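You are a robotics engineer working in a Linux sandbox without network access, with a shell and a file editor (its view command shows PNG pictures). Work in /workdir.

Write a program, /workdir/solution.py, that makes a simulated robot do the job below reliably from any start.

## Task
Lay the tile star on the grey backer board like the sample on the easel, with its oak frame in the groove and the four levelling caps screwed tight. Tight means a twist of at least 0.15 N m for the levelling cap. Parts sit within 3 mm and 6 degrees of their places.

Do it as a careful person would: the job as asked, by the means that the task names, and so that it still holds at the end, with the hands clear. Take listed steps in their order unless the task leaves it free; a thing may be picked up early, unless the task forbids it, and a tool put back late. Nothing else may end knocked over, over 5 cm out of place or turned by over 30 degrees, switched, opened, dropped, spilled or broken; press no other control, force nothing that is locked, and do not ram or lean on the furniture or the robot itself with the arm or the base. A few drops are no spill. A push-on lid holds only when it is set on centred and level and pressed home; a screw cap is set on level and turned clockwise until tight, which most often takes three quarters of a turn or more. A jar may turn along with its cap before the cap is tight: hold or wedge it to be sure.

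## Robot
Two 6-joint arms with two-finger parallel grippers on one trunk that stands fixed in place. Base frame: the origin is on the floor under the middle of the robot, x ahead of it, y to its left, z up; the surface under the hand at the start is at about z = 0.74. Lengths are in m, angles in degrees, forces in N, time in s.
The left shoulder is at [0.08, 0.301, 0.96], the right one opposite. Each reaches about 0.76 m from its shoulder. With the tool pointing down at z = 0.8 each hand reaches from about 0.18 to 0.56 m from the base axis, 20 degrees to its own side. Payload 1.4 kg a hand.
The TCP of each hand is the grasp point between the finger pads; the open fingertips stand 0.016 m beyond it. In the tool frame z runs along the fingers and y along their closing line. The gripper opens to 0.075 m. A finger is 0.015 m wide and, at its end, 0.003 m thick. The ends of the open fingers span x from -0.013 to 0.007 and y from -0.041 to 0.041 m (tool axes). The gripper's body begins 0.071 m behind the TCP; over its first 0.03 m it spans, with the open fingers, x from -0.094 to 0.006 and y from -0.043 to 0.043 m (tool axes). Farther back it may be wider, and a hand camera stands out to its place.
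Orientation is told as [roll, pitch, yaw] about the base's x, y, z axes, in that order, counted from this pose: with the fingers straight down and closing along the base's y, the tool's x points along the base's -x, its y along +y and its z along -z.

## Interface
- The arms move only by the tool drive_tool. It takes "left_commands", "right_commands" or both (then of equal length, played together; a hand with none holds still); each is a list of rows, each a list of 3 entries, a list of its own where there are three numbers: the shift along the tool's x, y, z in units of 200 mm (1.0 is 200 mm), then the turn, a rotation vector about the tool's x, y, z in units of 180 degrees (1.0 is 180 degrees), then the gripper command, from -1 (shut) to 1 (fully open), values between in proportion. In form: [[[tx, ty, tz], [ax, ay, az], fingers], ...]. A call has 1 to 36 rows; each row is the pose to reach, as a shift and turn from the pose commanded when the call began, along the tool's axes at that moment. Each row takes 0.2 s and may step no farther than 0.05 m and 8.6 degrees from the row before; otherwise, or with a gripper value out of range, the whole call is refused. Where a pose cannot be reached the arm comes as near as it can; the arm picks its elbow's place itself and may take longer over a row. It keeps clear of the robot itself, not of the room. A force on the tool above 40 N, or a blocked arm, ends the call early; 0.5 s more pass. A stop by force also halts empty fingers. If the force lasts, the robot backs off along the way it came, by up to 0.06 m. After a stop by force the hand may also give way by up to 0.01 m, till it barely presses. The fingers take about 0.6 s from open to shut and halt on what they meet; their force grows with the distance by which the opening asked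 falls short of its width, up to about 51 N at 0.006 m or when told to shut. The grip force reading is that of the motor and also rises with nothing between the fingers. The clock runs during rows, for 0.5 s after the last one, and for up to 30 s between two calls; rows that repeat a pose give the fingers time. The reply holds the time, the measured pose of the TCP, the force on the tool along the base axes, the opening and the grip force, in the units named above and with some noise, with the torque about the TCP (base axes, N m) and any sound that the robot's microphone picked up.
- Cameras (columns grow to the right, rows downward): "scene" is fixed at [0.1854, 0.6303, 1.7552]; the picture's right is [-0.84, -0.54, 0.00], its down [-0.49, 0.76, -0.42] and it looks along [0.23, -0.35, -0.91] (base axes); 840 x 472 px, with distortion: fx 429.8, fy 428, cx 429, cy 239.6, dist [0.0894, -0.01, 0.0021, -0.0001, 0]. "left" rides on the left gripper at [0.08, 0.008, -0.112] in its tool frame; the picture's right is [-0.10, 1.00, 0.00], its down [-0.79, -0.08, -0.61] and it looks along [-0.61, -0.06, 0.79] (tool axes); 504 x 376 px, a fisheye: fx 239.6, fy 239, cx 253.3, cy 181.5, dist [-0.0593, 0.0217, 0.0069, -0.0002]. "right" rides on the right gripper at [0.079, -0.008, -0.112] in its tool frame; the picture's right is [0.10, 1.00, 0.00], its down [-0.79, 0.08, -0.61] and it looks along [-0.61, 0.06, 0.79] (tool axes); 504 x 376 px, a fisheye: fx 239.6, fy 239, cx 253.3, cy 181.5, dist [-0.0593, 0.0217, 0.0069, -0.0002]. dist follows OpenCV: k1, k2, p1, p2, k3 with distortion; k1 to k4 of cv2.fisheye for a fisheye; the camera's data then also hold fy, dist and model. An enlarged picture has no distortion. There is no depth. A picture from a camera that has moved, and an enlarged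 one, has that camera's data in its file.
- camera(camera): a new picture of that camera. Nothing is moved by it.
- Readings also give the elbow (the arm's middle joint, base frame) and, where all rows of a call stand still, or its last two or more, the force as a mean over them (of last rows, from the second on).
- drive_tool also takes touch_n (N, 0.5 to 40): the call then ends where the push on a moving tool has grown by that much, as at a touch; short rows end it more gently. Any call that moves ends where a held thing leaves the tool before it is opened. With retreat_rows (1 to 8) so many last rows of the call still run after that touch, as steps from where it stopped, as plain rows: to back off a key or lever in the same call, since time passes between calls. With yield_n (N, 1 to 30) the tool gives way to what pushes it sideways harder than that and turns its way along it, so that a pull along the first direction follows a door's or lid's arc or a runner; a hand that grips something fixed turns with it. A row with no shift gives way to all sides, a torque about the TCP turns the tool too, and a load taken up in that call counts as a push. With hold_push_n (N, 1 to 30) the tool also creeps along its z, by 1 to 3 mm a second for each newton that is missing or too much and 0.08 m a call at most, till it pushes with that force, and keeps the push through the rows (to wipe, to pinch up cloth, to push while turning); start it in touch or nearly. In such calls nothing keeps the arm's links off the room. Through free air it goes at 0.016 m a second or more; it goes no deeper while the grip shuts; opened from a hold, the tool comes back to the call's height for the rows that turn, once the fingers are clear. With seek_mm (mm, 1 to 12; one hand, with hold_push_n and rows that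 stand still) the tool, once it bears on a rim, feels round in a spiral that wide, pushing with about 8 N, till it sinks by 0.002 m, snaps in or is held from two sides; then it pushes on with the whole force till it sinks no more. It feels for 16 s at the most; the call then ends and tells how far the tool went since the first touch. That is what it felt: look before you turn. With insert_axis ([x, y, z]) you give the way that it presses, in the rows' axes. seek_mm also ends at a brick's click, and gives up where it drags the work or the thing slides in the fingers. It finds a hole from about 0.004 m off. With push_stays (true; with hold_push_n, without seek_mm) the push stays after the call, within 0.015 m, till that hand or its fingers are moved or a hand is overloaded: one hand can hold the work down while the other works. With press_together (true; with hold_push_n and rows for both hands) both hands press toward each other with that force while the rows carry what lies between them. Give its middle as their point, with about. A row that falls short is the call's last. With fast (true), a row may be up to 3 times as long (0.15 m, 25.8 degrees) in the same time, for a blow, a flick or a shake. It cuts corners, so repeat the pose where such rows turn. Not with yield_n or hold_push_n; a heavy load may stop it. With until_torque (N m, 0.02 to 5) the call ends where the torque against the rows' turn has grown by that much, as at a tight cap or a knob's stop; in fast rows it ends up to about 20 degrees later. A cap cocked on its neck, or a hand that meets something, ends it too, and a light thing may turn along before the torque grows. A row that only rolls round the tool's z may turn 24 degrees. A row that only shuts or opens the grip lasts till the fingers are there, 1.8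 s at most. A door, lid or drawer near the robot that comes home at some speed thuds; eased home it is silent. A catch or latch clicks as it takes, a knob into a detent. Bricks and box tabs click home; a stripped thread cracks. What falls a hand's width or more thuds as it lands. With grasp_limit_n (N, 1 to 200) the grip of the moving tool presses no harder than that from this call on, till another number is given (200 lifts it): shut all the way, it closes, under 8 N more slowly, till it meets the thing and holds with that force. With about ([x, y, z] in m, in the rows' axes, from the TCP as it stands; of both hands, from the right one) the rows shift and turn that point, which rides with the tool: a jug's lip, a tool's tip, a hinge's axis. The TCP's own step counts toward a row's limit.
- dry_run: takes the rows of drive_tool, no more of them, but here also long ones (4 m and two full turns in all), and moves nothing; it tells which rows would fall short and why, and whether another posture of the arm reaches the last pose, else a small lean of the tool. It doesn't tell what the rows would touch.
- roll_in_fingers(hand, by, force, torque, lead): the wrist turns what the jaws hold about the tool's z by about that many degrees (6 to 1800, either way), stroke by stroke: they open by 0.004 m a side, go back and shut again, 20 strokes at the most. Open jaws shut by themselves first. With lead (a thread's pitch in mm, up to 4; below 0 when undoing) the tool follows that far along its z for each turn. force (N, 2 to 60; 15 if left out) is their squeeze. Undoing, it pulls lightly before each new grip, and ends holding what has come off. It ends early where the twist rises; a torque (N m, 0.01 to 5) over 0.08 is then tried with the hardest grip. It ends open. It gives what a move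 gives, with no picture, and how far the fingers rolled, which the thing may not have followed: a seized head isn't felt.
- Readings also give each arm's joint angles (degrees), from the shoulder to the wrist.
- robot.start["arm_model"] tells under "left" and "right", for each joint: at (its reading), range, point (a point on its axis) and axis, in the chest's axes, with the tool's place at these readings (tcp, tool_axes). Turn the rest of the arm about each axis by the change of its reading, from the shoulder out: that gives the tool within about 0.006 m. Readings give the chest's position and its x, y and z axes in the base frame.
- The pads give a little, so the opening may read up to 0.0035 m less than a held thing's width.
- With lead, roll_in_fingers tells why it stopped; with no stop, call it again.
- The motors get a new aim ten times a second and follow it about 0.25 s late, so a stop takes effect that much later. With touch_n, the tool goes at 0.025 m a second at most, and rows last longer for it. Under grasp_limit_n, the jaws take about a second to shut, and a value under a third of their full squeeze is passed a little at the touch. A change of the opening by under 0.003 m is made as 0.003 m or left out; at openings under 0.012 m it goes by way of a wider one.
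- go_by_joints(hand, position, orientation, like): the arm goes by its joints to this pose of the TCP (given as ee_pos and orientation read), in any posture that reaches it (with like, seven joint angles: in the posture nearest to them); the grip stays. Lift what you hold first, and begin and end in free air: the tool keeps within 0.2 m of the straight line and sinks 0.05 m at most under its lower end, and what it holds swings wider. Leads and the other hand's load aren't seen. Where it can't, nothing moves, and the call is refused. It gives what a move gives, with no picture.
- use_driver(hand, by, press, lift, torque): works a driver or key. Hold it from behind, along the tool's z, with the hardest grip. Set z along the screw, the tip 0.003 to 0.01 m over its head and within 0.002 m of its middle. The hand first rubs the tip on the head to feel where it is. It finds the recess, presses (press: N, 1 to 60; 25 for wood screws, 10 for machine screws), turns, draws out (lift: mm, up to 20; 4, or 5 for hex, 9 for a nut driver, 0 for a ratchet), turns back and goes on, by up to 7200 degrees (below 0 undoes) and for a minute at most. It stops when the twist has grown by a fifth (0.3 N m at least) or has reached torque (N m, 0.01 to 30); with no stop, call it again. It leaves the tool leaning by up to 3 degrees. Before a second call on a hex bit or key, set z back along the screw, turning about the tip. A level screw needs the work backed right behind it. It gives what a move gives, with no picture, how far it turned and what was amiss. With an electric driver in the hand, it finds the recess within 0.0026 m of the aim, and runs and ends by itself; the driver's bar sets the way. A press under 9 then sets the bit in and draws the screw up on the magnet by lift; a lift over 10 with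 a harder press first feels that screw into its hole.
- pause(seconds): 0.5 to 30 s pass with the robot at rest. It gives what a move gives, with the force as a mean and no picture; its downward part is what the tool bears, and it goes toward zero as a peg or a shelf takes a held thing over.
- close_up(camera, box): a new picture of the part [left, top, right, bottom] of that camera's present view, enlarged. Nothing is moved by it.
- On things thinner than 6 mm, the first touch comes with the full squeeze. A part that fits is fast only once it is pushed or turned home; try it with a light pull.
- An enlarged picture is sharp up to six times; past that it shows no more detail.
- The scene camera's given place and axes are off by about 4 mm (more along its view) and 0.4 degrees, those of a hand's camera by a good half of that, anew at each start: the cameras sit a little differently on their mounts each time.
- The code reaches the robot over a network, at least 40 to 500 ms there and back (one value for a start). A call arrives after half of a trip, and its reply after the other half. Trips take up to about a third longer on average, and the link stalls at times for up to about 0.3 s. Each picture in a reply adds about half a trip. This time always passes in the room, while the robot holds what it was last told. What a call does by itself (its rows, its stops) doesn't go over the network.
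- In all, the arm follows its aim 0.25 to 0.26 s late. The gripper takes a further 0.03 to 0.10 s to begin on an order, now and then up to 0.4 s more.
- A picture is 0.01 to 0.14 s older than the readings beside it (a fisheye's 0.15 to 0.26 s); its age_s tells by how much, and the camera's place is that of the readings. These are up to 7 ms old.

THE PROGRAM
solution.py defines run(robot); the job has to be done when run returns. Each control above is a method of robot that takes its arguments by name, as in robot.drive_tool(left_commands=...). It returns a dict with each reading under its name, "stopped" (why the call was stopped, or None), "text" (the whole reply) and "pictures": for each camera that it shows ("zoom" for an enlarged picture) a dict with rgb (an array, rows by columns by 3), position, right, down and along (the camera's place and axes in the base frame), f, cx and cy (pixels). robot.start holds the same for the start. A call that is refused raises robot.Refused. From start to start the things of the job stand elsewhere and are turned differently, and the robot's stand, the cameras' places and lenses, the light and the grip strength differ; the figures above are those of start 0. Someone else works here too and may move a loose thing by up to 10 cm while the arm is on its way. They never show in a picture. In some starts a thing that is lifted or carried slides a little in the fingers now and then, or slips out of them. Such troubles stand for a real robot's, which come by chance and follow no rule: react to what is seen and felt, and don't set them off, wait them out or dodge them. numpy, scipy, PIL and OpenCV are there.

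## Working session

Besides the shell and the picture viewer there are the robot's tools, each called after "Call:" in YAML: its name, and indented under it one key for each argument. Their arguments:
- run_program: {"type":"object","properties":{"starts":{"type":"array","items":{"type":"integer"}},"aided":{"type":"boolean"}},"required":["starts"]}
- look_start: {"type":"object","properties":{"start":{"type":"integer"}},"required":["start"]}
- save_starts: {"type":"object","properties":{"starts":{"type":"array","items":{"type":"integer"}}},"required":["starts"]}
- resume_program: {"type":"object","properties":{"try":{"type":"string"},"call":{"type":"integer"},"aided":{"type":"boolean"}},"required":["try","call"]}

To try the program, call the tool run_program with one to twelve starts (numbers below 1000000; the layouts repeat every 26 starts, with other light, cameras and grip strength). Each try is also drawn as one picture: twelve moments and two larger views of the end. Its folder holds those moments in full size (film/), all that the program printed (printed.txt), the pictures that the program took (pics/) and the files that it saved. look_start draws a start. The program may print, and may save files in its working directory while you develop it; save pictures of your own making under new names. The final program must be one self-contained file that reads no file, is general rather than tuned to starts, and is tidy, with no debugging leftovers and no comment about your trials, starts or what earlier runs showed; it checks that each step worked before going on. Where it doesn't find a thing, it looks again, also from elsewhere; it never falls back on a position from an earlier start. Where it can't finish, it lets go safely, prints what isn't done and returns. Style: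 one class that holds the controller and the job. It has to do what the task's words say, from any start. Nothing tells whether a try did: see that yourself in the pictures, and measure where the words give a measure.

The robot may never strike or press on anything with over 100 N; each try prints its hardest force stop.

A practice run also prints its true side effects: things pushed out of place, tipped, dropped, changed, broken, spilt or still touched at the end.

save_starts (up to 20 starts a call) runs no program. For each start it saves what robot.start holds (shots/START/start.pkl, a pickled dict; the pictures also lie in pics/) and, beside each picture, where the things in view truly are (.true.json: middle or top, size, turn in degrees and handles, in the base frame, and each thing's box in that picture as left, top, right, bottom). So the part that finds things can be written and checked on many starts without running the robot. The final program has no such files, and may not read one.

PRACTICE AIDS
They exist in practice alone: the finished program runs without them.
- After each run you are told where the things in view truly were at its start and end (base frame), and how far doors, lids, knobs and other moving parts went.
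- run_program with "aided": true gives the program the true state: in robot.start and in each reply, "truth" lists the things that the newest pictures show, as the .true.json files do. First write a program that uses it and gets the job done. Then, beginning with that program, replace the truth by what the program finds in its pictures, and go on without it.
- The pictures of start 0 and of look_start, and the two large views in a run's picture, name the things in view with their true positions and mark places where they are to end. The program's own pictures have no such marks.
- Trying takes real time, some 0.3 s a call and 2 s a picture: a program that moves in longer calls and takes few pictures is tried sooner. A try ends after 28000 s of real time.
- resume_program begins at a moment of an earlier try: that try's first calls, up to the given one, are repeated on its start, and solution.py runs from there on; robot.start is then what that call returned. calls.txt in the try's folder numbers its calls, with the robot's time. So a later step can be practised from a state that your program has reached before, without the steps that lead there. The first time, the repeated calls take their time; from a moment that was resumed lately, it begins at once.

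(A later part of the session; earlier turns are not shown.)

```bash
cd /workdir && cat src/c_see.py
```

```text
    # ---- Readings and calibration ----

    @staticmethod
    def tool_reading(reply, hand):
        turn = Rotation.from_euler("xyz", reply[hand + "_orientation"], degrees=True).as_matrix()
        return pose(turn @ DOWN, reply[hand + "_ee_pos"])

    @staticmethod
    def camera_reading(picture):
        axes = np.array([picture["right"], picture["down"], picture["along"]]).T
        return pose(Rotation.from_matrix(axes).as_matrix(), picture["position"])

    def joint_errors(self, hand, q, play):
        """How far the joints truly lie from their readings q."""
        error = self.arms[hand].error
        result = error[OFFSET] + error[SAG] * gravity_torques(*arm_chain(hand, q))
        result[0] -= error[PLAY] * play
        return result

    def true_chain(self, hand, q, play):
        points, axes, tool = arm_chain(hand, q + self.joint_errors(hand, q, play))
        base = self.arms[hand].error[BASE]
        return points + base, axes, shift(*base) @ tool

    def true_tool(self, hand):
        arm = self.arms[hand]
        return self.true_chain(hand, arm.q, arm.play)[2]

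    def true_mount(self, hand):
        arm = self.arms[hand]
        return from_twist(arm.error[MOUNT]) @ arm.mount

    def camera_of(self, view):
        return self.true_chain(view.hand, view.q, view.play)[2] @ self.true_mount(view.hand)

    def add_sighting(self, view, found, part=None):
        """Keep a fit of the board, or of a part on the table, for calibration."""
        information = found.information + np.diag(np.r_[[3.0] * 3, [0.05] * 3] ** -2)
        noise = np.linalg.inv(information) + np.diag(np.r_[[0.08 * DEG] * 3, [0.4 * MM] * 3] ** 2)
        self.sightings.append(SimpleNamespace(
            hand=view.hand, q=view.q, play=view.play, part=part, seen=inverse(self.camera_of(view)) @ found.pose,
            whiten=np.linalg.cholesky(np.linalg.inv(noise * (4 if part else 1))).T,
            load=gravity_torques(*arm_chain(view.hand, view.q))))

    def calibrate(self, rounds=3):
        """Fit both arms' errors, the board's pose and the parts' places to all sightings."""
        arms = list(self.arms.values())
        count = len(ERROR_USUAL)
        first = 2 * count
        for _ in range(rounds):
            firmness = np.r_[np.concatenate([arm.spread for arm in arms]),
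                             np.tile([0.05, 0.05, 0.03], 1 + len(self.parts))] ** -2
            normal, pull = np.diag(firmness), np.zeros(len(firmness))
            pull[:first] = np.concatenate([arm.error - arm.usual for arm in arms])
            pull *= firmness
            for sighting in self.sightings:
                points, axes, tool = self.true_chain(sighting.hand, sighting.q, sighting.play)
                seen = tool @ self.true_mount(sighting.hand) @ sighting.seen
                axes, points = np.r_[axes, tool[:3, :3].T], np.r_[points, [tool[:3, 3]] * 3]
                turns = np.c_[axes, np.cross(axes, seen[:3, 3] - points)]
                slides = np.c_[np.zeros((3, 3)), tool[:3, :3].T]
                effect = np.r_[turns, slides, turns[:6] * sighting.load[:, None], -sighting.play * turns[:1],
                               np.eye(6)[3:], -np.eye(6)[[3, 4, 2]]]
                effect = sighting.whiten @ np.c_[effect[:, :3] @ seen[:3, :3], effect[:, 3:] @ seen[:3, :3]].T
                due = sighting.part.pose if sighting.part else self.board
                miss = sighting.whiten @ to_twist(inverse(due) @ seen)
                sighting.miss = np.sqrt(np.mean(miss**2))
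                weight = 1 / (1 + (sighting.miss / 2) ** 2)
                number = sighting.part.number + 1 if sighting.part else 0
                unknowns = np.r_[count * list(SIDE).index(sighting.hand) + np.arange(count),
                                 first + 3 * number + np.arange(3)]
                normal[np.ix_(unknowns, unknowns)] += weight * effect.T @ effect
                pull[unknowns] += weight * effect.T @ miss
            step = -np.linalg.solve(normal, pull)
            for k, arm in enumerate(arms):
                arm.error += step[k * count:(k + 1) * count]
            moves = step[first:].reshape(-1, 3)
            self.board = flat(self.board[:2, 3] + moves[0, :2], TABLE + BED_HEIGHT, yaw_of(self.board) + moves[0, 2])
            for part, move in zip(self.parts, moves[1:]):
                part.pose = flat(part.pose[:2, 3] + move[:2], TABLE, yaw_of(part.pose) + move[2])

    # ---- Pictures ----

    def look(self, hand, box=WIDE_VIEW, margin=11):
        """Take an undistorted picture with a hand's camera, and mask the gripper in it."""
        picture = self.robot.close_up(camera=hand, box=box)["pictures"]["zoom"]
        arm = self.arms[hand]
        self.note_joints(hand, arm_joints(hand, self.camera_reading(picture) @ inverse(arm.mount))[0])
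        rgb = cv2.GaussianBlur(picture["rgb"].astype(np.float32), (0, 0), 0.7)
        view = SimpleNamespace(hand=hand, rgb=rgb * (100 / max(np.median(rgb[:len(rgb) * 2 // 3]), 30)),
                               f=picture["f"], centre=np.array([picture["cx"], picture["cy"]]),
                               q=arm.q, play=arm.play, free=np.ones(rgb.shape[:2], np.uint8))
        body = np.array(list(product((-0.094, 0.008), (-0.046, 0.046), (-0.06, -0.08))))
        for hull in [*finger_hulls(arm.opening), body]:
            corners = self.project(view, apply(inverse(self.true_mount(hand)), hull))
            cv2.fillConvexPoly(view.free, cv2.convexHull(np.clip(corners, -9000, 9000).astype(np.int32)), 0)
        view.free = cv2.erode(view.free, np.ones((margin, margin), np.uint8), borderValue=0)
        return view

    def note_joints(self, hand, q):
        """Take in new joint readings, and follow the play in the base joint."""
        arm = self.arms[hand]
        arm.play = float(np.clip(arm.play + (q[0] - arm.q[0]) / max(arm.error[PLAY], 0.02 * DEG), -1, 1))
        arm.q = q

    @staticmethod
    def project(view, points):
        """Pixels of points given in the camera's frame."""
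        return points[..., :2] / np.maximum(points[..., 2:], 0.004) * view.f + view.centre

    def in_sight(self, view, points, blocks=()):
        """Which points of the room show in a view."""
        camera = self.camera_of(view)
        local = apply(inverse(camera), points)
        column, row = np.clip(self.project(view, local), 0, np.array(view.free.shape[::-1]) - 1).astype(int).T
        return (view.free[row, column] > 0) & (local[:, 2] > 0.03) & ~hidden(points, camera[:3, 3], blocks)

    def fit(self, view, edges, guess, spread, blocks=(), reach=4 * MM):
        """Lay a thing's edges on those of the picture, starting from a guess of its pose.

        The spread says how far each turn and shift may be off, and reach how far to seek each edge.
        The score is near 1 where all edges in sight were found.
        """
        camera = self.camera_of(view)
        eye = apply(inverse(guess), camera[:3, 3]) - edges[:, 0]
        facing = np.einsum("nfk,nk->nf", edges[:, 2:], unit(eye)).max(1) > 0.1
        shown = facing & self.in_sight(view, apply(guess, edges[:, 0]), blocks)
        result = SimpleNamespace(pose=guess, score=0.0, share=shown.sum() / max(facing.sum(), 1),
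                                 information=np.zeros((6, 6)))
        if shown.sum() < 10:
            return result
        points, tangents = edges[shown, 0], edges[shown, 1]
        firmness = np.diag(np.asarray(spread, float) ** -2)
        twist = np.zeros(6)
        width = max(reach * view.f / np.median(np.linalg.norm(eye[shown], axis=1)) / 2, 1.0)
        for width in (width, max(width / 2, 1.0), max(width / 5, 0.8)):
            frame = inverse(camera) @ guess @ from_twist(twist)
            local = apply(frame, points)
            pixels = self.project(view, local)
            along = unit(self.project(view, apply(frame, points + tangents * MM)) - pixels)
            across = along[:, ::-1] * [1, -1]
            offsets, strength = self.edge_peaks(view, pixels, along, across, 2.5 * width + 1)
            slope = np.c_[across, -(across * local[:, :2]).sum(1) / local[:, 2]] * view.f / local[:, 2:]
            slope = slope @ frame[:3, :3]
            effect = np.c_[np.cross(points, slope), slope]
            step = np.zeros(6)
            for blur in np.geomspace(width, max(width / 2.5, 0.6), 8):
                belief = strength**2 * np.exp(-0.5 * ((offsets - (effect @ step)[:, None]) / blur) ** 2)
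                total = belief.sum(1) + 1e-9
                weight = total / (total + 0.08) / (0.6 + 0.5 * blur) ** 2
                information = effect.T * weight @ effect
                due = (belief * offsets).sum(1) / total
                step = np.linalg.solve(information + firmness, effect.T @ (weight * due) - firmness @ twist)
            twist = to_twist(from_twist(twist) @ from_twist(step))
        result.pose, result.information = guess @ from_twist(twist), information
        result.score = (strength * np.exp(-0.5 * (offsets - (effect @ step)[:, None]) ** 2)).max(1).mean()
        return result

    def refine(self, view, edges, guess, spread, blocks=(), reaches=(4 * MM, 1.5 * MM)):
        """Fit again and again, seeking the edges ever nearer."""
        for reach in reaches:
            found = self.fit(view, edges, guess, spread, blocks, reach)
            guess = found.pose
        return found

    @staticmethod
    def edge_peaks(view, pixels, along, across, reach):
        """The places and strengths (0 to 1) of the picture's edges on short lines across the given pixels."""
        steps = np.arange(-np.ceil(reach) - 1, np.ceil(reach) + 1.1, 0.5)
        lines = pixels[:, None] + across[:, None] * steps[:, None]
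        colours = sum(cv2.remap(view.rgb, (lines + along[:, None] * k).astype(np.float32), None, cv2.INTER_LINEAR,
                                borderMode=cv2.BORDER_REPLICATE) for k in range(-3, 4)) / 7
        change = np.linalg.norm(colours[:, 2:] - colours[:, :-2], axis=2)
        before, here, after = change[:, :-2], change[:, 1:-1], change[:, 2:]
        peak = (here > before) & (here >= after)
        offsets = steps[2:-2] + 0.25 * (after - before) / np.maximum(2 * here - before - after, 1e-6) * peak
        return offsets, peak * here**2 / (here**2 + 5.0**2)

    def plan_view(self, view, z, centre, half, cell=2 * MM, blocks=()):
        """The picture as seen from straight above on the level z: colours, where they hold, and each cell's place."""
        steps = np.arange(-half, half, cell)
        places = np.dstack([*np.meshgrid(centre[0] + steps, centre[1] + steps), np.full((len(steps),) * 2, z)])
        local = apply(inverse(self.camera_of(view)), places)
        pixels = self.project(view, local).astype(np.float32)
        valid = (cv2.remap(view.free, pixels, None, cv2.INTER_NEAREST) > 0) & (local[..., 2] > 0.03)
        valid &= np.linalg.norm(local, axis=2) < 0.6
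        valid[valid] = ~hidden(places[valid], self.camera_of(view)[:3, 3], blocks)
        return SimpleNamespace(rgb=cv2.remap(view.rgb, pixels, None, cv2.INTER_LINEAR), valid=valid,
                               places=places, cell=cell)

    @staticmethod
    def peaks(scores, apart, floor, count):
        """The cells of the highest peaks of a map."""
        size = 2 * int(apart) + 1
        tops = cv2.dilate(scores.astype(np.float32), np.ones((size, size), np.uint8))
        rows, columns = np.nonzero((scores.astype(np.float32) >= tops) & (scores > floor))
        cells = []
        for k in np.argsort(-scores[rows, columns]):
            if len(cells) < count and all(np.hypot(rows[k] - r, columns[k] - c) > apart for r, c in cells):
                cells.append((rows[k], columns[k]))
        return cells

    def match(self, plan, valid, layers, probes, floor, count):
        """The best poses on a plan. For each yaw, probes lists (layer, point): where each layer should be high."""
        margin = int(max(np.abs(point).max() for _, points in probes for _, point in points) / plan.cell) + 2
        layers = [np.pad((layer * valid).astype(np.float32), margin) for layer in layers]
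        size, valid = len(valid), np.pad(valid.astype(np.float32), margin)
        scores = []
        for _, points in probes:
            total, seen = np.zeros((2, size, size), np.float32)
            for layer, point in points:
                column, row = np.round(point[:2] / plan.cell).astype(int) + margin
                total += layers[layer][row:row + size, column:column + size]
                seen += valid[row:row + size, column:column + size]
            scores.append(total / np.maximum(seen, 0.8 * len(points)))
        best, turn = np.max(scores, 0), np.argmax(scores, 0)
        return [pose(rz(probes[turn[cell]][0]), plan.places[cell])
                for cell in self.peaks(best, 0.016 / plan.cell, floor, count)]

    def match_squares(self, plan, edges, floor, count, blur=1.0):
        """Likely poses, on the plan's level, of an outline that looks the same after a quarter turn."""
        rgb = cv2.GaussianBlur(plan.rgb, (0, 0), 0.7)
        dx, dy = (cv2.Sobel(rgb, -1, *order) / 8 for order in ((1, 0), (0, 1)))
        valid = cv2.erode(plan.valid.astype(np.uint8), np.ones((3, 3), np.uint8))
        changes = [np.linalg.norm(dx * np.sin(a) - dy * np.cos(a), axis=2) for a in np.arange(18) * 10 * DEG]
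        changes = [np.maximum(changes[k] - 1.5 * changes[k - 9], 0) for k in range(18)]
        layers = [cv2.GaussianBlur(change / (change + 4) * valid, (0, 0), blur) for change in changes]
        probes = [(yaw, [(round(np.arctan2(tangent[1], tangent[0]) / (10 * DEG)) % 18, point)
                         for point, tangent in edges[:, :2] @ rz(yaw).T]) for yaw in np.arange(-45, 45, 5) * DEG]
        return self.match(plan, valid, layers, probes, floor, count)

    def spot_board(self, view):
        """Seek the board in a view whose camera may be some degrees off. Gives the best fit."""
        ahead = apply(self.camera_of(view), [0, 0, 0.2])
        spread = [3 * DEG] * 3 + [20 * MM] * 3
        fits = [SimpleNamespace(score=0.0, share=0.0)]
        for rise in (-0.02, -0.007, 0.007, 0.02):
            plan = self.plan_view(view, TABLE + BED_HEIGHT + rise, ahead, 0.3, 3 * MM)
            for guess in self.match_squares(plan, EDGES["board"][::2], 0.05, 2, blur=1.3):
                fits.append(self.refine(view, EDGES["board"], guess, spread, reaches=(12 * MM, 5 * MM)))
        return max(fits, key=lambda found: found.score * min(found.share, 0.6))

    def fit_fingers(self, view):
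        """Pin the camera's place on its mount by the fingertips in its picture."""
        arm = self.arms[view.hand]
        view.free[:] = 1
        view.free = cv2.erode(view.free, np.ones((11, 11), np.uint8), borderValue=0)
        tool = self.true_chain(view.hand, view.q, view.play)[2]
        fits = [self.fit(view, EDGES["fingers"], tool @ shift(x), [0.05 * DEG] * 3 + [3 * MM] * 3, reach=2.5 * MM)
                for x in (0, -2 * MM, 2 * MM)]
        found = max(fits, key=lambda fit: fit.score)
        if found.score > 0.7:
            arm.error[MOUNT] = to_twist(inverse(found.pose) @ tool @ from_twist(arm.error[MOUNT]))
            arm.usual[MOUNT][3:], arm.spread[MOUNT][3:] = arm.error[MOUNT][3:], 0.3 * MM
            self.calibrate()
        return found.score > 0.7

    @staticmethod
    def redness(rgb):
        red, green, blue = np.moveaxis(rgb, -1, 0)
        return (red - 2 * green + blue) / (red + green + blue + 30)

    def spot_easel(self, view):
        """Seek the sample behind the board, by its cluster of red caps. Gives the best fit."""
        camera = self.camera_of(view)
        red = cv2.GaussianBlur(((self.redness(view.rgb) > 0.22) & (view.free > 0)).astype(np.float32), (0, 0), 20)
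        fits = [SimpleNamespace(score=0.0)]
        for (row, column), behind in product(self.peaks(red, 30, 0.02, 3), np.arange(0.24, 0.42, 0.03)):
            ray = camera[:3, :3] @ np.r_[([column, row] - view.centre) / view.f, 1]
            caps = camera[:3, 3] + ray * (self.board[0, 3] + behind - camera[0, 3]) / max(ray[0], 0.1)
            if abs(caps[2] - TABLE - SAMPLE_HEIGHT) > 0.06:
                continue
            for yaw in (-10 * DEG, 0, 10 * DEG):
                guess = pose(rz(yaw) @ ry(-SAMPLE_TILT), caps) @ shift(z=-0.025)
                fits.append(self.refine(view, EDGES["sample"], guess, [0.1, 0.05, 0.1, 0.02, 0.02, 0.02],
                                        reaches=(15 * MM, 6 * MM)))
        return max(fits, key=lambda found: found.score)

    def easel_blocks(self):
        if self.easel is None:
            return [block(self.board, (0.17, -0.17, -0.02), (0.45, 0.17, 0.3))]
        foot = pose(rz(yaw_of(self.easel)), [*self.easel[:2, 3], TABLE])
        return [block(self.easel, (-0.127, -0.127, -0.05), (0.127, 0.127, 0.02)),
                block(self.easel, (-0.05, -0.05, 0), (0.05, 0.05, 0.033)),
                block(foot, (-0.087, -0.142, 0), (0.12, 0.142, 0.03)),
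                block(foot, (-0.055, -0.12, 0), (0.11, 0.12, 0.06))]

    def board_block(self):
        return block(self.board, (-0.125, -0.125, -BED_HEIGHT), (0.125, 0.125, 0))

    @staticmethod
    def read_tile(plan, guess):
        """Tell a tile's kind and turn from its pattern. Gives the kind, the pose and how clear the pattern is."""
        x, y = np.meshgrid(*[np.arange(-24, 25, 3.0)] * 2)
        inside = {"blue": (28 - x - 2 * np.abs(y)) / 2.24, "green": (x + y) / 1.41}
        readings = []
        for (kind, depth), quarter in product(inside.items(), range(4)):
            frame = guess @ pose(rz(quarter * np.pi / 2))
            cells = ((apply(frame, np.dstack([x, y, 0 * x]) * MM) - plan.places[0, 0]) / plan.cell).astype(np.float32)
            colours = np.log(cv2.remap(plan.rgb, cells[..., 0], cells[..., 1], cv2.INTER_LINEAR) + 8)
            valid = cv2.remap(plan.valid.astype(np.uint8), cells[..., 0], cells[..., 1], cv2.INTER_NEAREST) > 0
            tinted, white = colours[(depth > 3) & valid], colours[(depth < -3) & valid]
            if min(len(tinted), len(white)) > 20:
                red, green, blue = tinted.mean(0) - white.mean(0)
                hue = blue - green if kind == "blue" else green - blue
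                clear = -red / (tinted[:, 0].std() + white[:, 0].std() + 0.03)
                readings.append((clear if hue > 0 and green > red else 0.0, kind, frame))
        return max(readings, key=lambda reading: reading[0], default=(0.0, None, None))

    def spot_parts(self, view, centre, half, level=TABLE):
        """All loose parts that a view shows in a square of the table."""
        fixed = self.easel_blocks() + ([self.board_block()] if level == TABLE else [])
        low, top = (self.plan_view(view, level + rise, centre, half, blocks=fixed) for rise in (3 * MM, 21 * MM))
        if low.valid.sum() < 200:
            return []
        guesses = []
        plan = self.plan_view(view, level + 10 * MM, centre, half, blocks=fixed)
        for guess in self.match_squares(plan, outline(rectangle(28, 28, 0), 8 * MM), 0.25, 12):
            clear, kind, frame = self.read_tile(plan, guess)
            if clear > 1.0:
                guesses.append((kind, frame))
        both = low.valid & top.valid
        red = np.minimum(self.redness(low.rgb), self.redness(top.rgb))
        for cell in self.peaks(cv2.GaussianBlur(((red > 0.15) & both).astype(np.float32), (0, 0), 4), 10, 0.3, 5):
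            guesses.append(("cap", shift(*low.places[cell])))
        warmth = [np.log((each.rgb[..., 0] + 4) / (each.rgb[..., 1] + 4)) for each in (low, top)]
        oak = np.clip((np.minimum(*warmth) - np.median(warmth[0][low.valid]) - 0.05) / 0.08, 0, 1) * (red < 0.15)
        oak = cv2.GaussianBlur(oak.astype(np.float32), (0, 0), 1.2)
        probes = [(yaw, [(0, rz(yaw)[:, 0] * along * MM) for along in range(-90, 91, 9)]
                   + [(1, rz(yaw) @ point * MM) for point in product((-102, 102), (-1, 1), (0,))]
                   + [(1, rz(yaw) @ point * MM) for point in product((-60, 0, 60), (-14, 14), (0,))])
                  for yaw in np.arange(0, 180, 3) * DEG]
        guesses += [("strip", guess) for guess in self.match(low, both, [oak, 1 - oak], probes, 0.62, 6)]
        parts = []
        for kind, guess in guesses:
            guess = pose(guess[:3, :3], [*guess[:2, 3], level])
            others = [part_block(k, pose(g[:3, :3], [*g[:2, 3], level])) for k, g in guesses
                      if not self.same_place(kind, guess, g)]
            found = self.fit(view, EDGES[kind], guess, [1 * DEG, 1 * DEG, 4 * DEG, 5 * MM, 5 * MM, 2 * MM],
                             fixed + others)
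            if found.score > GOOD_FIT[kind] and found.share > 0.55:
                found.kind = kind
                found.quality = found.score**2 * found.share / np.linalg.norm(self.camera_of(view)[:3, 3] - guess[:3, 3])
                parts.append(found)
        parts.sort(key=lambda part: -part.quality)
        return [part for k, part in enumerate(parts)
                if not any(self.same_place(other.kind, other.pose, part.pose) for other in parts[:k])]

    @staticmethod
    def same_place(kind, frame, other):
        """Whether another pose lies within a part's footprint."""
        return np.all(np.abs((inverse(frame) @ other)[:2, 3]) < SIZE[kind][:2] / 2 + 4 * MM)

    @staticmethod
    def turned_like(kind, frame, other):
        """Of the poses in which a part looks the same, the one that is turned most like another."""
        turn = (yaw_of(other) - yaw_of(frame) + np.pi) % (2 * np.pi) - np.pi
        return {"cap": turn, "strip": np.pi * (abs(turn) > np.pi / 2)}.get(kind, 0.0)

    def loose(self, kind=None):
        return [part for part in self.parts if not part.placed and kind in (None, part.kind)]

    def list_parts(self, view):
        """Pair each part that a view shows on the table with its entry in the list, which is made where it is new."""
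        pairs = []
        for found in self.spot_parts(view, apply(self.true_chain(view.hand, view.q, view.play)[2], [0, 0, 0.24]), 0.32):
            def apart(part):
                offset = (inverse(part.pose) @ found.pose)[:2, 3]
                return np.linalg.norm(offset * [0.4 if part.kind == "strip" else 1, 1])

            part = min(self.loose(found.kind), key=apart, default=None)
            if part is None or apart(part) > 0.028:
                part = SimpleNamespace(kind=found.kind, number=len(self.parts), placed=False, cleared=0,
                                       pose=flat(found.pose[:2, 3], TABLE, yaw_of(found.pose)))
                self.parts.append(part)
            pairs.append((part, found))
        return pairs

    def survey_view(self, view):
        """Enter what a view shows of the table into the list of parts and into the calibration."""
        board = self.fit(view, EDGES["board"], self.board, [1 * DEG] * 3 + [5 * MM] * 3, reach=6 * MM)
        if board.score > 0.75 and board.share > 0.5:
            self.add_sighting(view, board)
        for part, found in self.list_parts(view):
            turn = pose(rz(self.turned_like(part.kind, found.pose, part.pose)))
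            spread = np.kron(np.eye(2), turn[:3, :3])
            found.pose, found.information = found.pose @ turn, spread.T @ found.information @ spread
            if part.kind == "cap":
                found.information[2], found.information[:, 2] = 0, 0
            self.add_sighting(view, found, part)
        self.calibrate()

    def sight_blocks(self, hand, *ignored):
        """What may hide an edge from a hand's camera."""
        held = self.arms[hand].held
        blocks = self.obstacles(held and held.part, *ignored)
        return blocks + [part_block(held.part.kind, self.true_tool(hand) @ held.pose)] if held else blocks

    def refit(self, view, part, guess=None):
        """Fit a level part that stands about where it is listed."""
        found = self.refine(view, EDGES[part.kind], part.pose if guess is None else guess,
                            [0.3 * DEG, 0.3 * DEG, 3 * DEG, 4 * MM, 4 * MM, 0.7 * MM], self.sight_blocks(view.hand, part))
        found.pose = flat(found.pose[:2, 3], found.pose[2, 3], yaw_of(found.pose))
        found.good = found.score > GOOD_FIT[part.kind]
        return found

    def pattern_differs(self, view, kind, frame):
        """Whether a view clearly shows a tile of another kind or turn than this one."""
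        if kind not in TILES:
            return False
        top = frame @ shift(z=SIZE[kind][2])
        clear, seen_kind, seen = self.read_tile(self.plan_view(view, top[2, 3], top[:2, 3], 0.05, 1 * MM), top)
        return clear > 1.5 and (seen_kind != kind or (inverse(top) @ seen)[0, 0] < 0.5)

    def take_stock(self, view):
        """Bring the list of loose parts up to date with a view."""
        pairs = self.list_parts(view)
        for part, found in pairs:
            part.pose = flat(found.pose[:2, 3], TABLE, yaw_of(found.pose))
        for part in self.loose():
            near = np.linalg.norm(self.camera_of(view)[:3, 3] - part.pose[:3, 3]) < 0.4
            if near and not any(part is other for other, _ in pairs):
                found = self.refit(view, part)
                if found.share > 0.7 and found.score < GOOD_FIT[part.kind] - 0.15:
                    self.forget(part)

    def forget(self, part):
        self.parts = [other for other in self.parts if other is not part]

    def fit_held(self, view):
        """Measure how the held part sits in the fingers: as it was taken, unless it has clearly slid."""
        held = self.arms[view.hand].held
        kind, tool = held.part.kind, self.true_tool(view.hand)
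        closing = np.abs(held.taken[1, :3])
        firm = np.array([0.5 * DEG, 0.3 * DEG, 0.5 * DEG, 2 * MM, 1 * MM, 0.7 * MM]) if kind == "strip" \
            else np.r_[[1 * DEG] * 3, (1.5 - 0.5 * closing) * MM]
        found = stayed = self.fit(view, EDGES[kind], tool @ held.taken, firm, reach=2.5 * MM)
        for drop, swing in product((0, 5 * MM), (0, 8 * DEG, -8 * DEG)):
            guess = shift(z=-drop) @ tool @ turned(ry(swing), np.array([0, 0, 0.01])) @ held.taken
            slid = self.refine(view, EDGES[kind], guess, np.r_[(1 + 4 * closing) * DEG, (4 - 3 * closing) * MM])
            if slid.score > max(found.score, stayed.score + 0.1) and slid.share > 0.7 * stayed.share:
                found = slid
        self.robot.say('held', round(stayed.score, 2), round(found.score, 2), tw(inverse(tool @ held.taken) @ found.pose))
        if found.score > GOOD_FIT[kind] - 0.1:
            held.pose = inverse(tool) @ found.pose
            held.taken = held.taken if found is stayed else held.pose
        return found.score > GOOD_FIT[kind] - 0.1

    def fit_board(self, view):
        """The board's pose as this view shows it."""
        found = self.refine(view, EDGES["board"], self.board, [0.2 * DEG] * 3 + [1.5 * MM] * 3,
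                            self.sight_blocks(view.hand), (3 * MM, 1.5 * MM))
        return found.pose if found.score > 0.6 else self.board
```

```bash
cd /workdir && cat src/d_move.py src/f_start.py
```

```text
    # ---- Moving ----

    def take_reply(self, reply):
        for hand, arm in self.arms.items():
            self.note_joints(hand, arm_joints(hand, self.tool_reading(reply, hand))[0])
            arm.opening = reply[hand + "_opening"]
        return reply

    def motor_joints(self, hand, tool):
        """The joint readings at which the tool truly has this pose, apart from the base joint's play."""
        q = arm_joints(hand, shift(*-self.arms[hand].error[BASE]) @ tool)[0]
        return q - self.joint_errors(hand, q - self.arms[hand].error[OFFSET], 0.0)

    def resync(self, hand):
        """Make the commanded pose, from which all rows count, a known one again."""
        arm = self.arms[hand]
        aim = arm_chain(hand, arm.q)[2]
        angles = Rotation.from_matrix(aim[:3, :3] @ DOWN).as_euler("xyz", degrees=True)
        try:
            reply = self.robot.go_by_joints(hand=hand, position=aim[:3, 3].tolist(), orientation=angles.tolist())
        except self.robot.Refused:
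            return
        self.take_reply(reply)
        arm.aim, arm.in_sync = aim, True

    def send(self, hand, aims, grips=None, **options):
        """Play commanded poses as rows. Gives the last reply."""
        arm = self.arms[hand]
        rows, last = [], arm.aim
        for aim, grip in zip(aims, grips or [arm.grip] * len(aims)):
            step = to_twist(inverse(last) @ aim)
            count = int(max(np.linalg.norm(step[3:]) / 0.048, np.linalg.norm(step[:3]) / (8.3 * DEG))) + 1
            rows += [(last @ from_twist(step * k / count), grip) for k in range(1, count + 1)]
            last = aim
        for first in range(0, len(rows), 36):
            chunk = rows[first:first + 36]
            twists = [to_twist(inverse(arm.aim) @ aim) for aim, _ in chunk]
            commands = [[(twist[3:] / 0.2).tolist(), (twist[:3] / np.pi).tolist(), float(grip)]
                        for twist, (_, grip) in zip(twists, chunk)]
            reply = self.take_reply(self.robot.drive_tool(**{hand + "_commands": commands}, **options))
            arm.aim, arm.grip = chunk[-1]
            if reply["stopped"] or "out of reach" in reply["text"]:
                arm.aim, arm.in_sync = arm_chain(hand, arm.q)[2], False
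                break
        if arm.held and arm.opening < 4 * MM:
            self.forget(arm.held.part)
            self.doubts.append((self.true_tool(hand) @ arm.held.pose)[:3, 3])
            arm.held = None
            raise Setback("a part slipped out of the fingers")
        return reply

    def follow(self, hand, path, grips=None, springs=None, **options):
        """Lead the joints along a path, each commanded ahead by as much as friction and play hold it back.

        With springs, the joints are commanded farther by those angles, so that the tool presses.
        """
        arm = self.arms[hand]
        slack = arm.error[PLAY] * np.eye(6)[0]
        trend = arm.play * np.eye(6)[0]
        last, aims = arm.q - slack * trend, []
        moved, droop = np.zeros((2, 6))
        if arm.held:
            centre = (self.true_chain(hand, path[-1], 0.0)[2] @ arm.held.pose)[:3, 3]
            droop = self.spring(hand, path[-1], centre, UP * WEIGHT[arm.held.part.kind])
        for q, spring in zip(path, springs or [0] * len(path)):
            trend = np.clip(trend + (q - last) / (0.03 * DEG), -1, 1)
            moved = np.clip(moved + (q - last) / (0.3 * FRICTION), -1, 1)
            aims.append(arm_chain(hand, q + slack * trend + FRICTION * moved + droop + spring)[2])
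            last = q
        return self.send(hand, aims + aims[-1:], grips and grips + grips[-1:], **options)

    def swing(self, hand, goals, grip=None):
        """Move by the joints through true tool poses, easing in and out."""
        arm = self.arms[hand]
        if not arm.in_sync:
            self.resync(hand)
        path, last = [], arm.q
        for goal in goals:
            q = self.motor_joints(hand, goal)
            step = to_twist(inverse(arm_chain(hand, last)[2]) @ arm_chain(hand, q)[2])
            count = int(max(np.linalg.norm(step[3:]) / 0.03, np.abs(q - last).max() / (6 * DEG))) + 2
            shares = np.arange(1, count + 1) / count
            path += [last + (q - last) * share for share in shares - np.sin(2 * np.pi * shares) / 9]
            last = q
        return self.follow(hand, path, grip is not None and [grip] * len(path) or None)

    def slide(self, hand, goals, pace=8 * MM, **options):
        """Move on straight lines through true tool poses, by the pace in each row."""
        path, last = [], self.true_tool(hand)
        for goal in goals:
            step = to_twist(inverse(last) @ goal)
            count = int(max(np.linalg.norm(step[3:]), 0.1 * np.linalg.norm(step[:3])) / pace) + 1
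            path += [self.motor_joints(hand, last @ from_twist(step * k / count)) for k in range(1, count + 1)]
            last = goal
        return self.follow(hand, path, **options)

    def spring(self, hand, q, point, force, torque=0.0):
        """How far the joints must be commanded past q to exert a force at a point, and a torque about the vertical."""
        points, axes, _ = self.true_chain(hand, q, 0.0)
        return (np.cross(axes, point - points) @ force + axes[:, 2] * torque) / STIFFNESS

    def bear(self, hand, grip, steps, **options):
        """Lead a point of the hand through steps of (pose, force to exert, rows). The grip is the tool's pose in it."""
        path, springs = [], []
        last, before = self.true_tool(hand) @ inverse(grip), np.zeros(3)
        for goal, force, rows in steps:
            step = to_twist(inverse(last) @ goal)
            for share in np.arange(1, rows + 1) / rows:
                frame = last @ from_twist(step * share)
                path.append(self.motor_joints(hand, frame @ grip))
                springs.append(self.spring(hand, path[-1], frame[:3, 3], before + (force - before) * share))
            last, before = goal, force
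        return self.follow(hand, path, springs=springs, **options)

    def relax(self, hand):
        """Command the pose that the arm has got to, so that it stops pressing."""
        return self.send(hand, [arm_chain(hand, self.arms[hand].q)[2]] * 2)

    def set_fingers(self, hand, opening, **options):
        arm = self.arms[hand]
        return self.send(hand, [arm.aim] * 2, [2 * opening / OPEN - 1] * 2, **options)

    def bearing(self, hand, place):
        """The direction in which an arm reaches for a place."""
        return np.arctan2(place[1] - 0.3 * SIDE[hand], place[0] - 0.06)

    @staticmethod
    def tool_pose(place, yaw, lean=0.0, roll=0.0):
        """A tool that points down, its fingertips leaning ahead along the yaw and rolled about that line."""
        return pose(rz(yaw) @ rx(roll) @ ry(-lean) @ DOWN, place)

    def ease(self, hand, tool):
        """How far a pose stays from the arm's limits, in metres of reach; below zero it is out of reach."""
        q, spare = arm_joints(hand, shift(*-self.arms[hand].error[BASE]) @ tool)
        q = q - self.arms[hand].error[OFFSET]
        return min(spare - 4 * MM, 0.2 * np.minimum(q - JOINT_LOW, JOINT_HIGH - q).min())

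    def stance(self, hand, place, distance, spin=0.0, lean=0.0, roll=0.0):
        """A tool pose that points at a place from a distance, leaning more where reach calls for it."""
        for more in np.arange(0, 45, 5) * DEG:
            tool = self.tool_pose(place, self.bearing(hand, place) + spin * SIDE[hand], lean + more,
                                  roll * SIDE[hand]) @ shift(z=-distance)
            if self.ease(hand, tool) > 5 * MM:
                return tool
        return None

    def polar(self, hand, bearing, radius, z, lean=0.0):
        """A tool pose given from an arm's base, with the bearing counted outward."""
        yaw = bearing * SIDE[hand]
        return self.tool_pose([0.06 + radius * np.cos(yaw), 0.3 * SIDE[hand] + radius * np.sin(yaw), z], yaw, lean)

    # ---- Getting to know the table ----

    def park(self, hand):
        goal = self.polar(hand, 35 * DEG, 0.31, 0.97)
        way = self.extent is not None and self.route(hand, goal, self.arms[hand].opening)
        self.swing(hand, way or [goal])
        self.arms[hand].parked = True

    def find_board(self, hand):
        """Look about for the board, then calibrate the arm on it from several sides."""
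        for bearing, radius, z in ((-30, 0.46, 0.95), (-42, 0.44, 0.98), (-18, 0.46, 0.98), (-30, 0.36, 1.0)):
            self.swing(hand, [self.polar(hand, bearing * DEG, radius, z, 8 * DEG)], grip=1.0)
            view = self.look(hand)
            found = self.spot_board(view)
            if found.score > 0.7:
                break
        else:
            raise Unfinished("the board was not found")
        if self.board is None:
            self.board = flat(found.pose[:2, 3], TABLE + BED_HEIGHT, yaw_of(found.pose))
        self.add_sighting(view, found)
        self.calibrate(5)
        target = self.board[:3, 3] - rz(self.bearing(hand, self.board[:3, 3]))[:, 0] * 0.03
        for distance, *angles in ((0.15, 35, 15, 0), (0.10, 60, 10, -15), (0.13, 5, 30, 15), (0.16, -25, 5, 10),
                                  (0.10, -55, 15, 0), (0.09, 0, 10, -15)):
            tool = self.stance(hand, target, distance, *np.array(angles) * DEG)
            if tool is None:
                continue
            self.swing(hand, [tool])
            view = self.look(hand)
            found = self.fit(view, EDGES["board"], self.board, [2 * DEG] * 3 + [8 * MM] * 3, reach=10 * MM)
            if found.score < 0.7:
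                found = self.spot_board(view)
            if found.score > 0.7:
                self.add_sighting(view, found)
                self.calibrate()
        self.fit_fingers(self.look(hand, FINGER_VIEW))

    def find_easel(self, hand):
        side = SIDE[hand]
        self.swing(hand, [self.tool_pose(self.board[:3, 3] + [-0.03, 0.08 * side, 0.2], -18 * DEG * side, 55 * DEG)])
        found = self.spot_easel(self.look(hand))
        if found.score > 0.7:
            self.easel = found.pose

    def get_ready(self):
        """Calibrate both arms and list all the parts."""
        for hand in sorted(SIDE, key=lambda hand: -abs(self.true_tool(hand)[1, 3])):
            self.park(hand)
        for hand in SIDE:
            self.find_board(hand)
            if self.easel is None:
                self.find_easel(hand)
            for bearing, radius, z, lean in SURVEY:
                self.swing(hand, [self.polar(hand, bearing * DEG, radius, z, lean * DEG)])
                self.survey_view(self.look(hand))
            self.park(hand)
        points = np.concatenate([apply(inverse(self.board) @ part.pose, FOOTPRINT[part.kind]) for part in self.parts]
                                + [[(-0.125, -0.125, 0), (0.125, 0.125, 0)]])[:, :2]
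        self.extent = np.array([points.min(0) - 8 * MM, points.max(0) + 8 * MM])

    def view_of(self, place, distance=0.16, spin=0.0):
        """Look at a place from above, with the arm that is nearer to it."""
        for hand in sorted(SIDE, key=lambda hand: -place[1] * SIDE[hand]):
            for lean in np.array([0, 20, 35]) * DEG:
                tool = self.stance(hand, place, distance, spin, lean)
                if tool is not None and self.clearance(hand, tool, OPEN, self.obstacles()) > 0.015:
                    self.go(hand, tool, OPEN)
                    return self.look(hand)
        raise Setback("a place cannot be looked at")

    def search(self, kind, distance):
        """Look over the whole table till a loose part of a kind turns up."""
        for hand, (bearing, radius, z, lean) in product(SIDE, SURVEY):
            if not self.loose(kind):
                self.go(hand, self.polar(hand, bearing * DEG, radius, z, lean * DEG) @ shift(z=-distance), OPEN)
                self.take_stock(self.look(hand))
```

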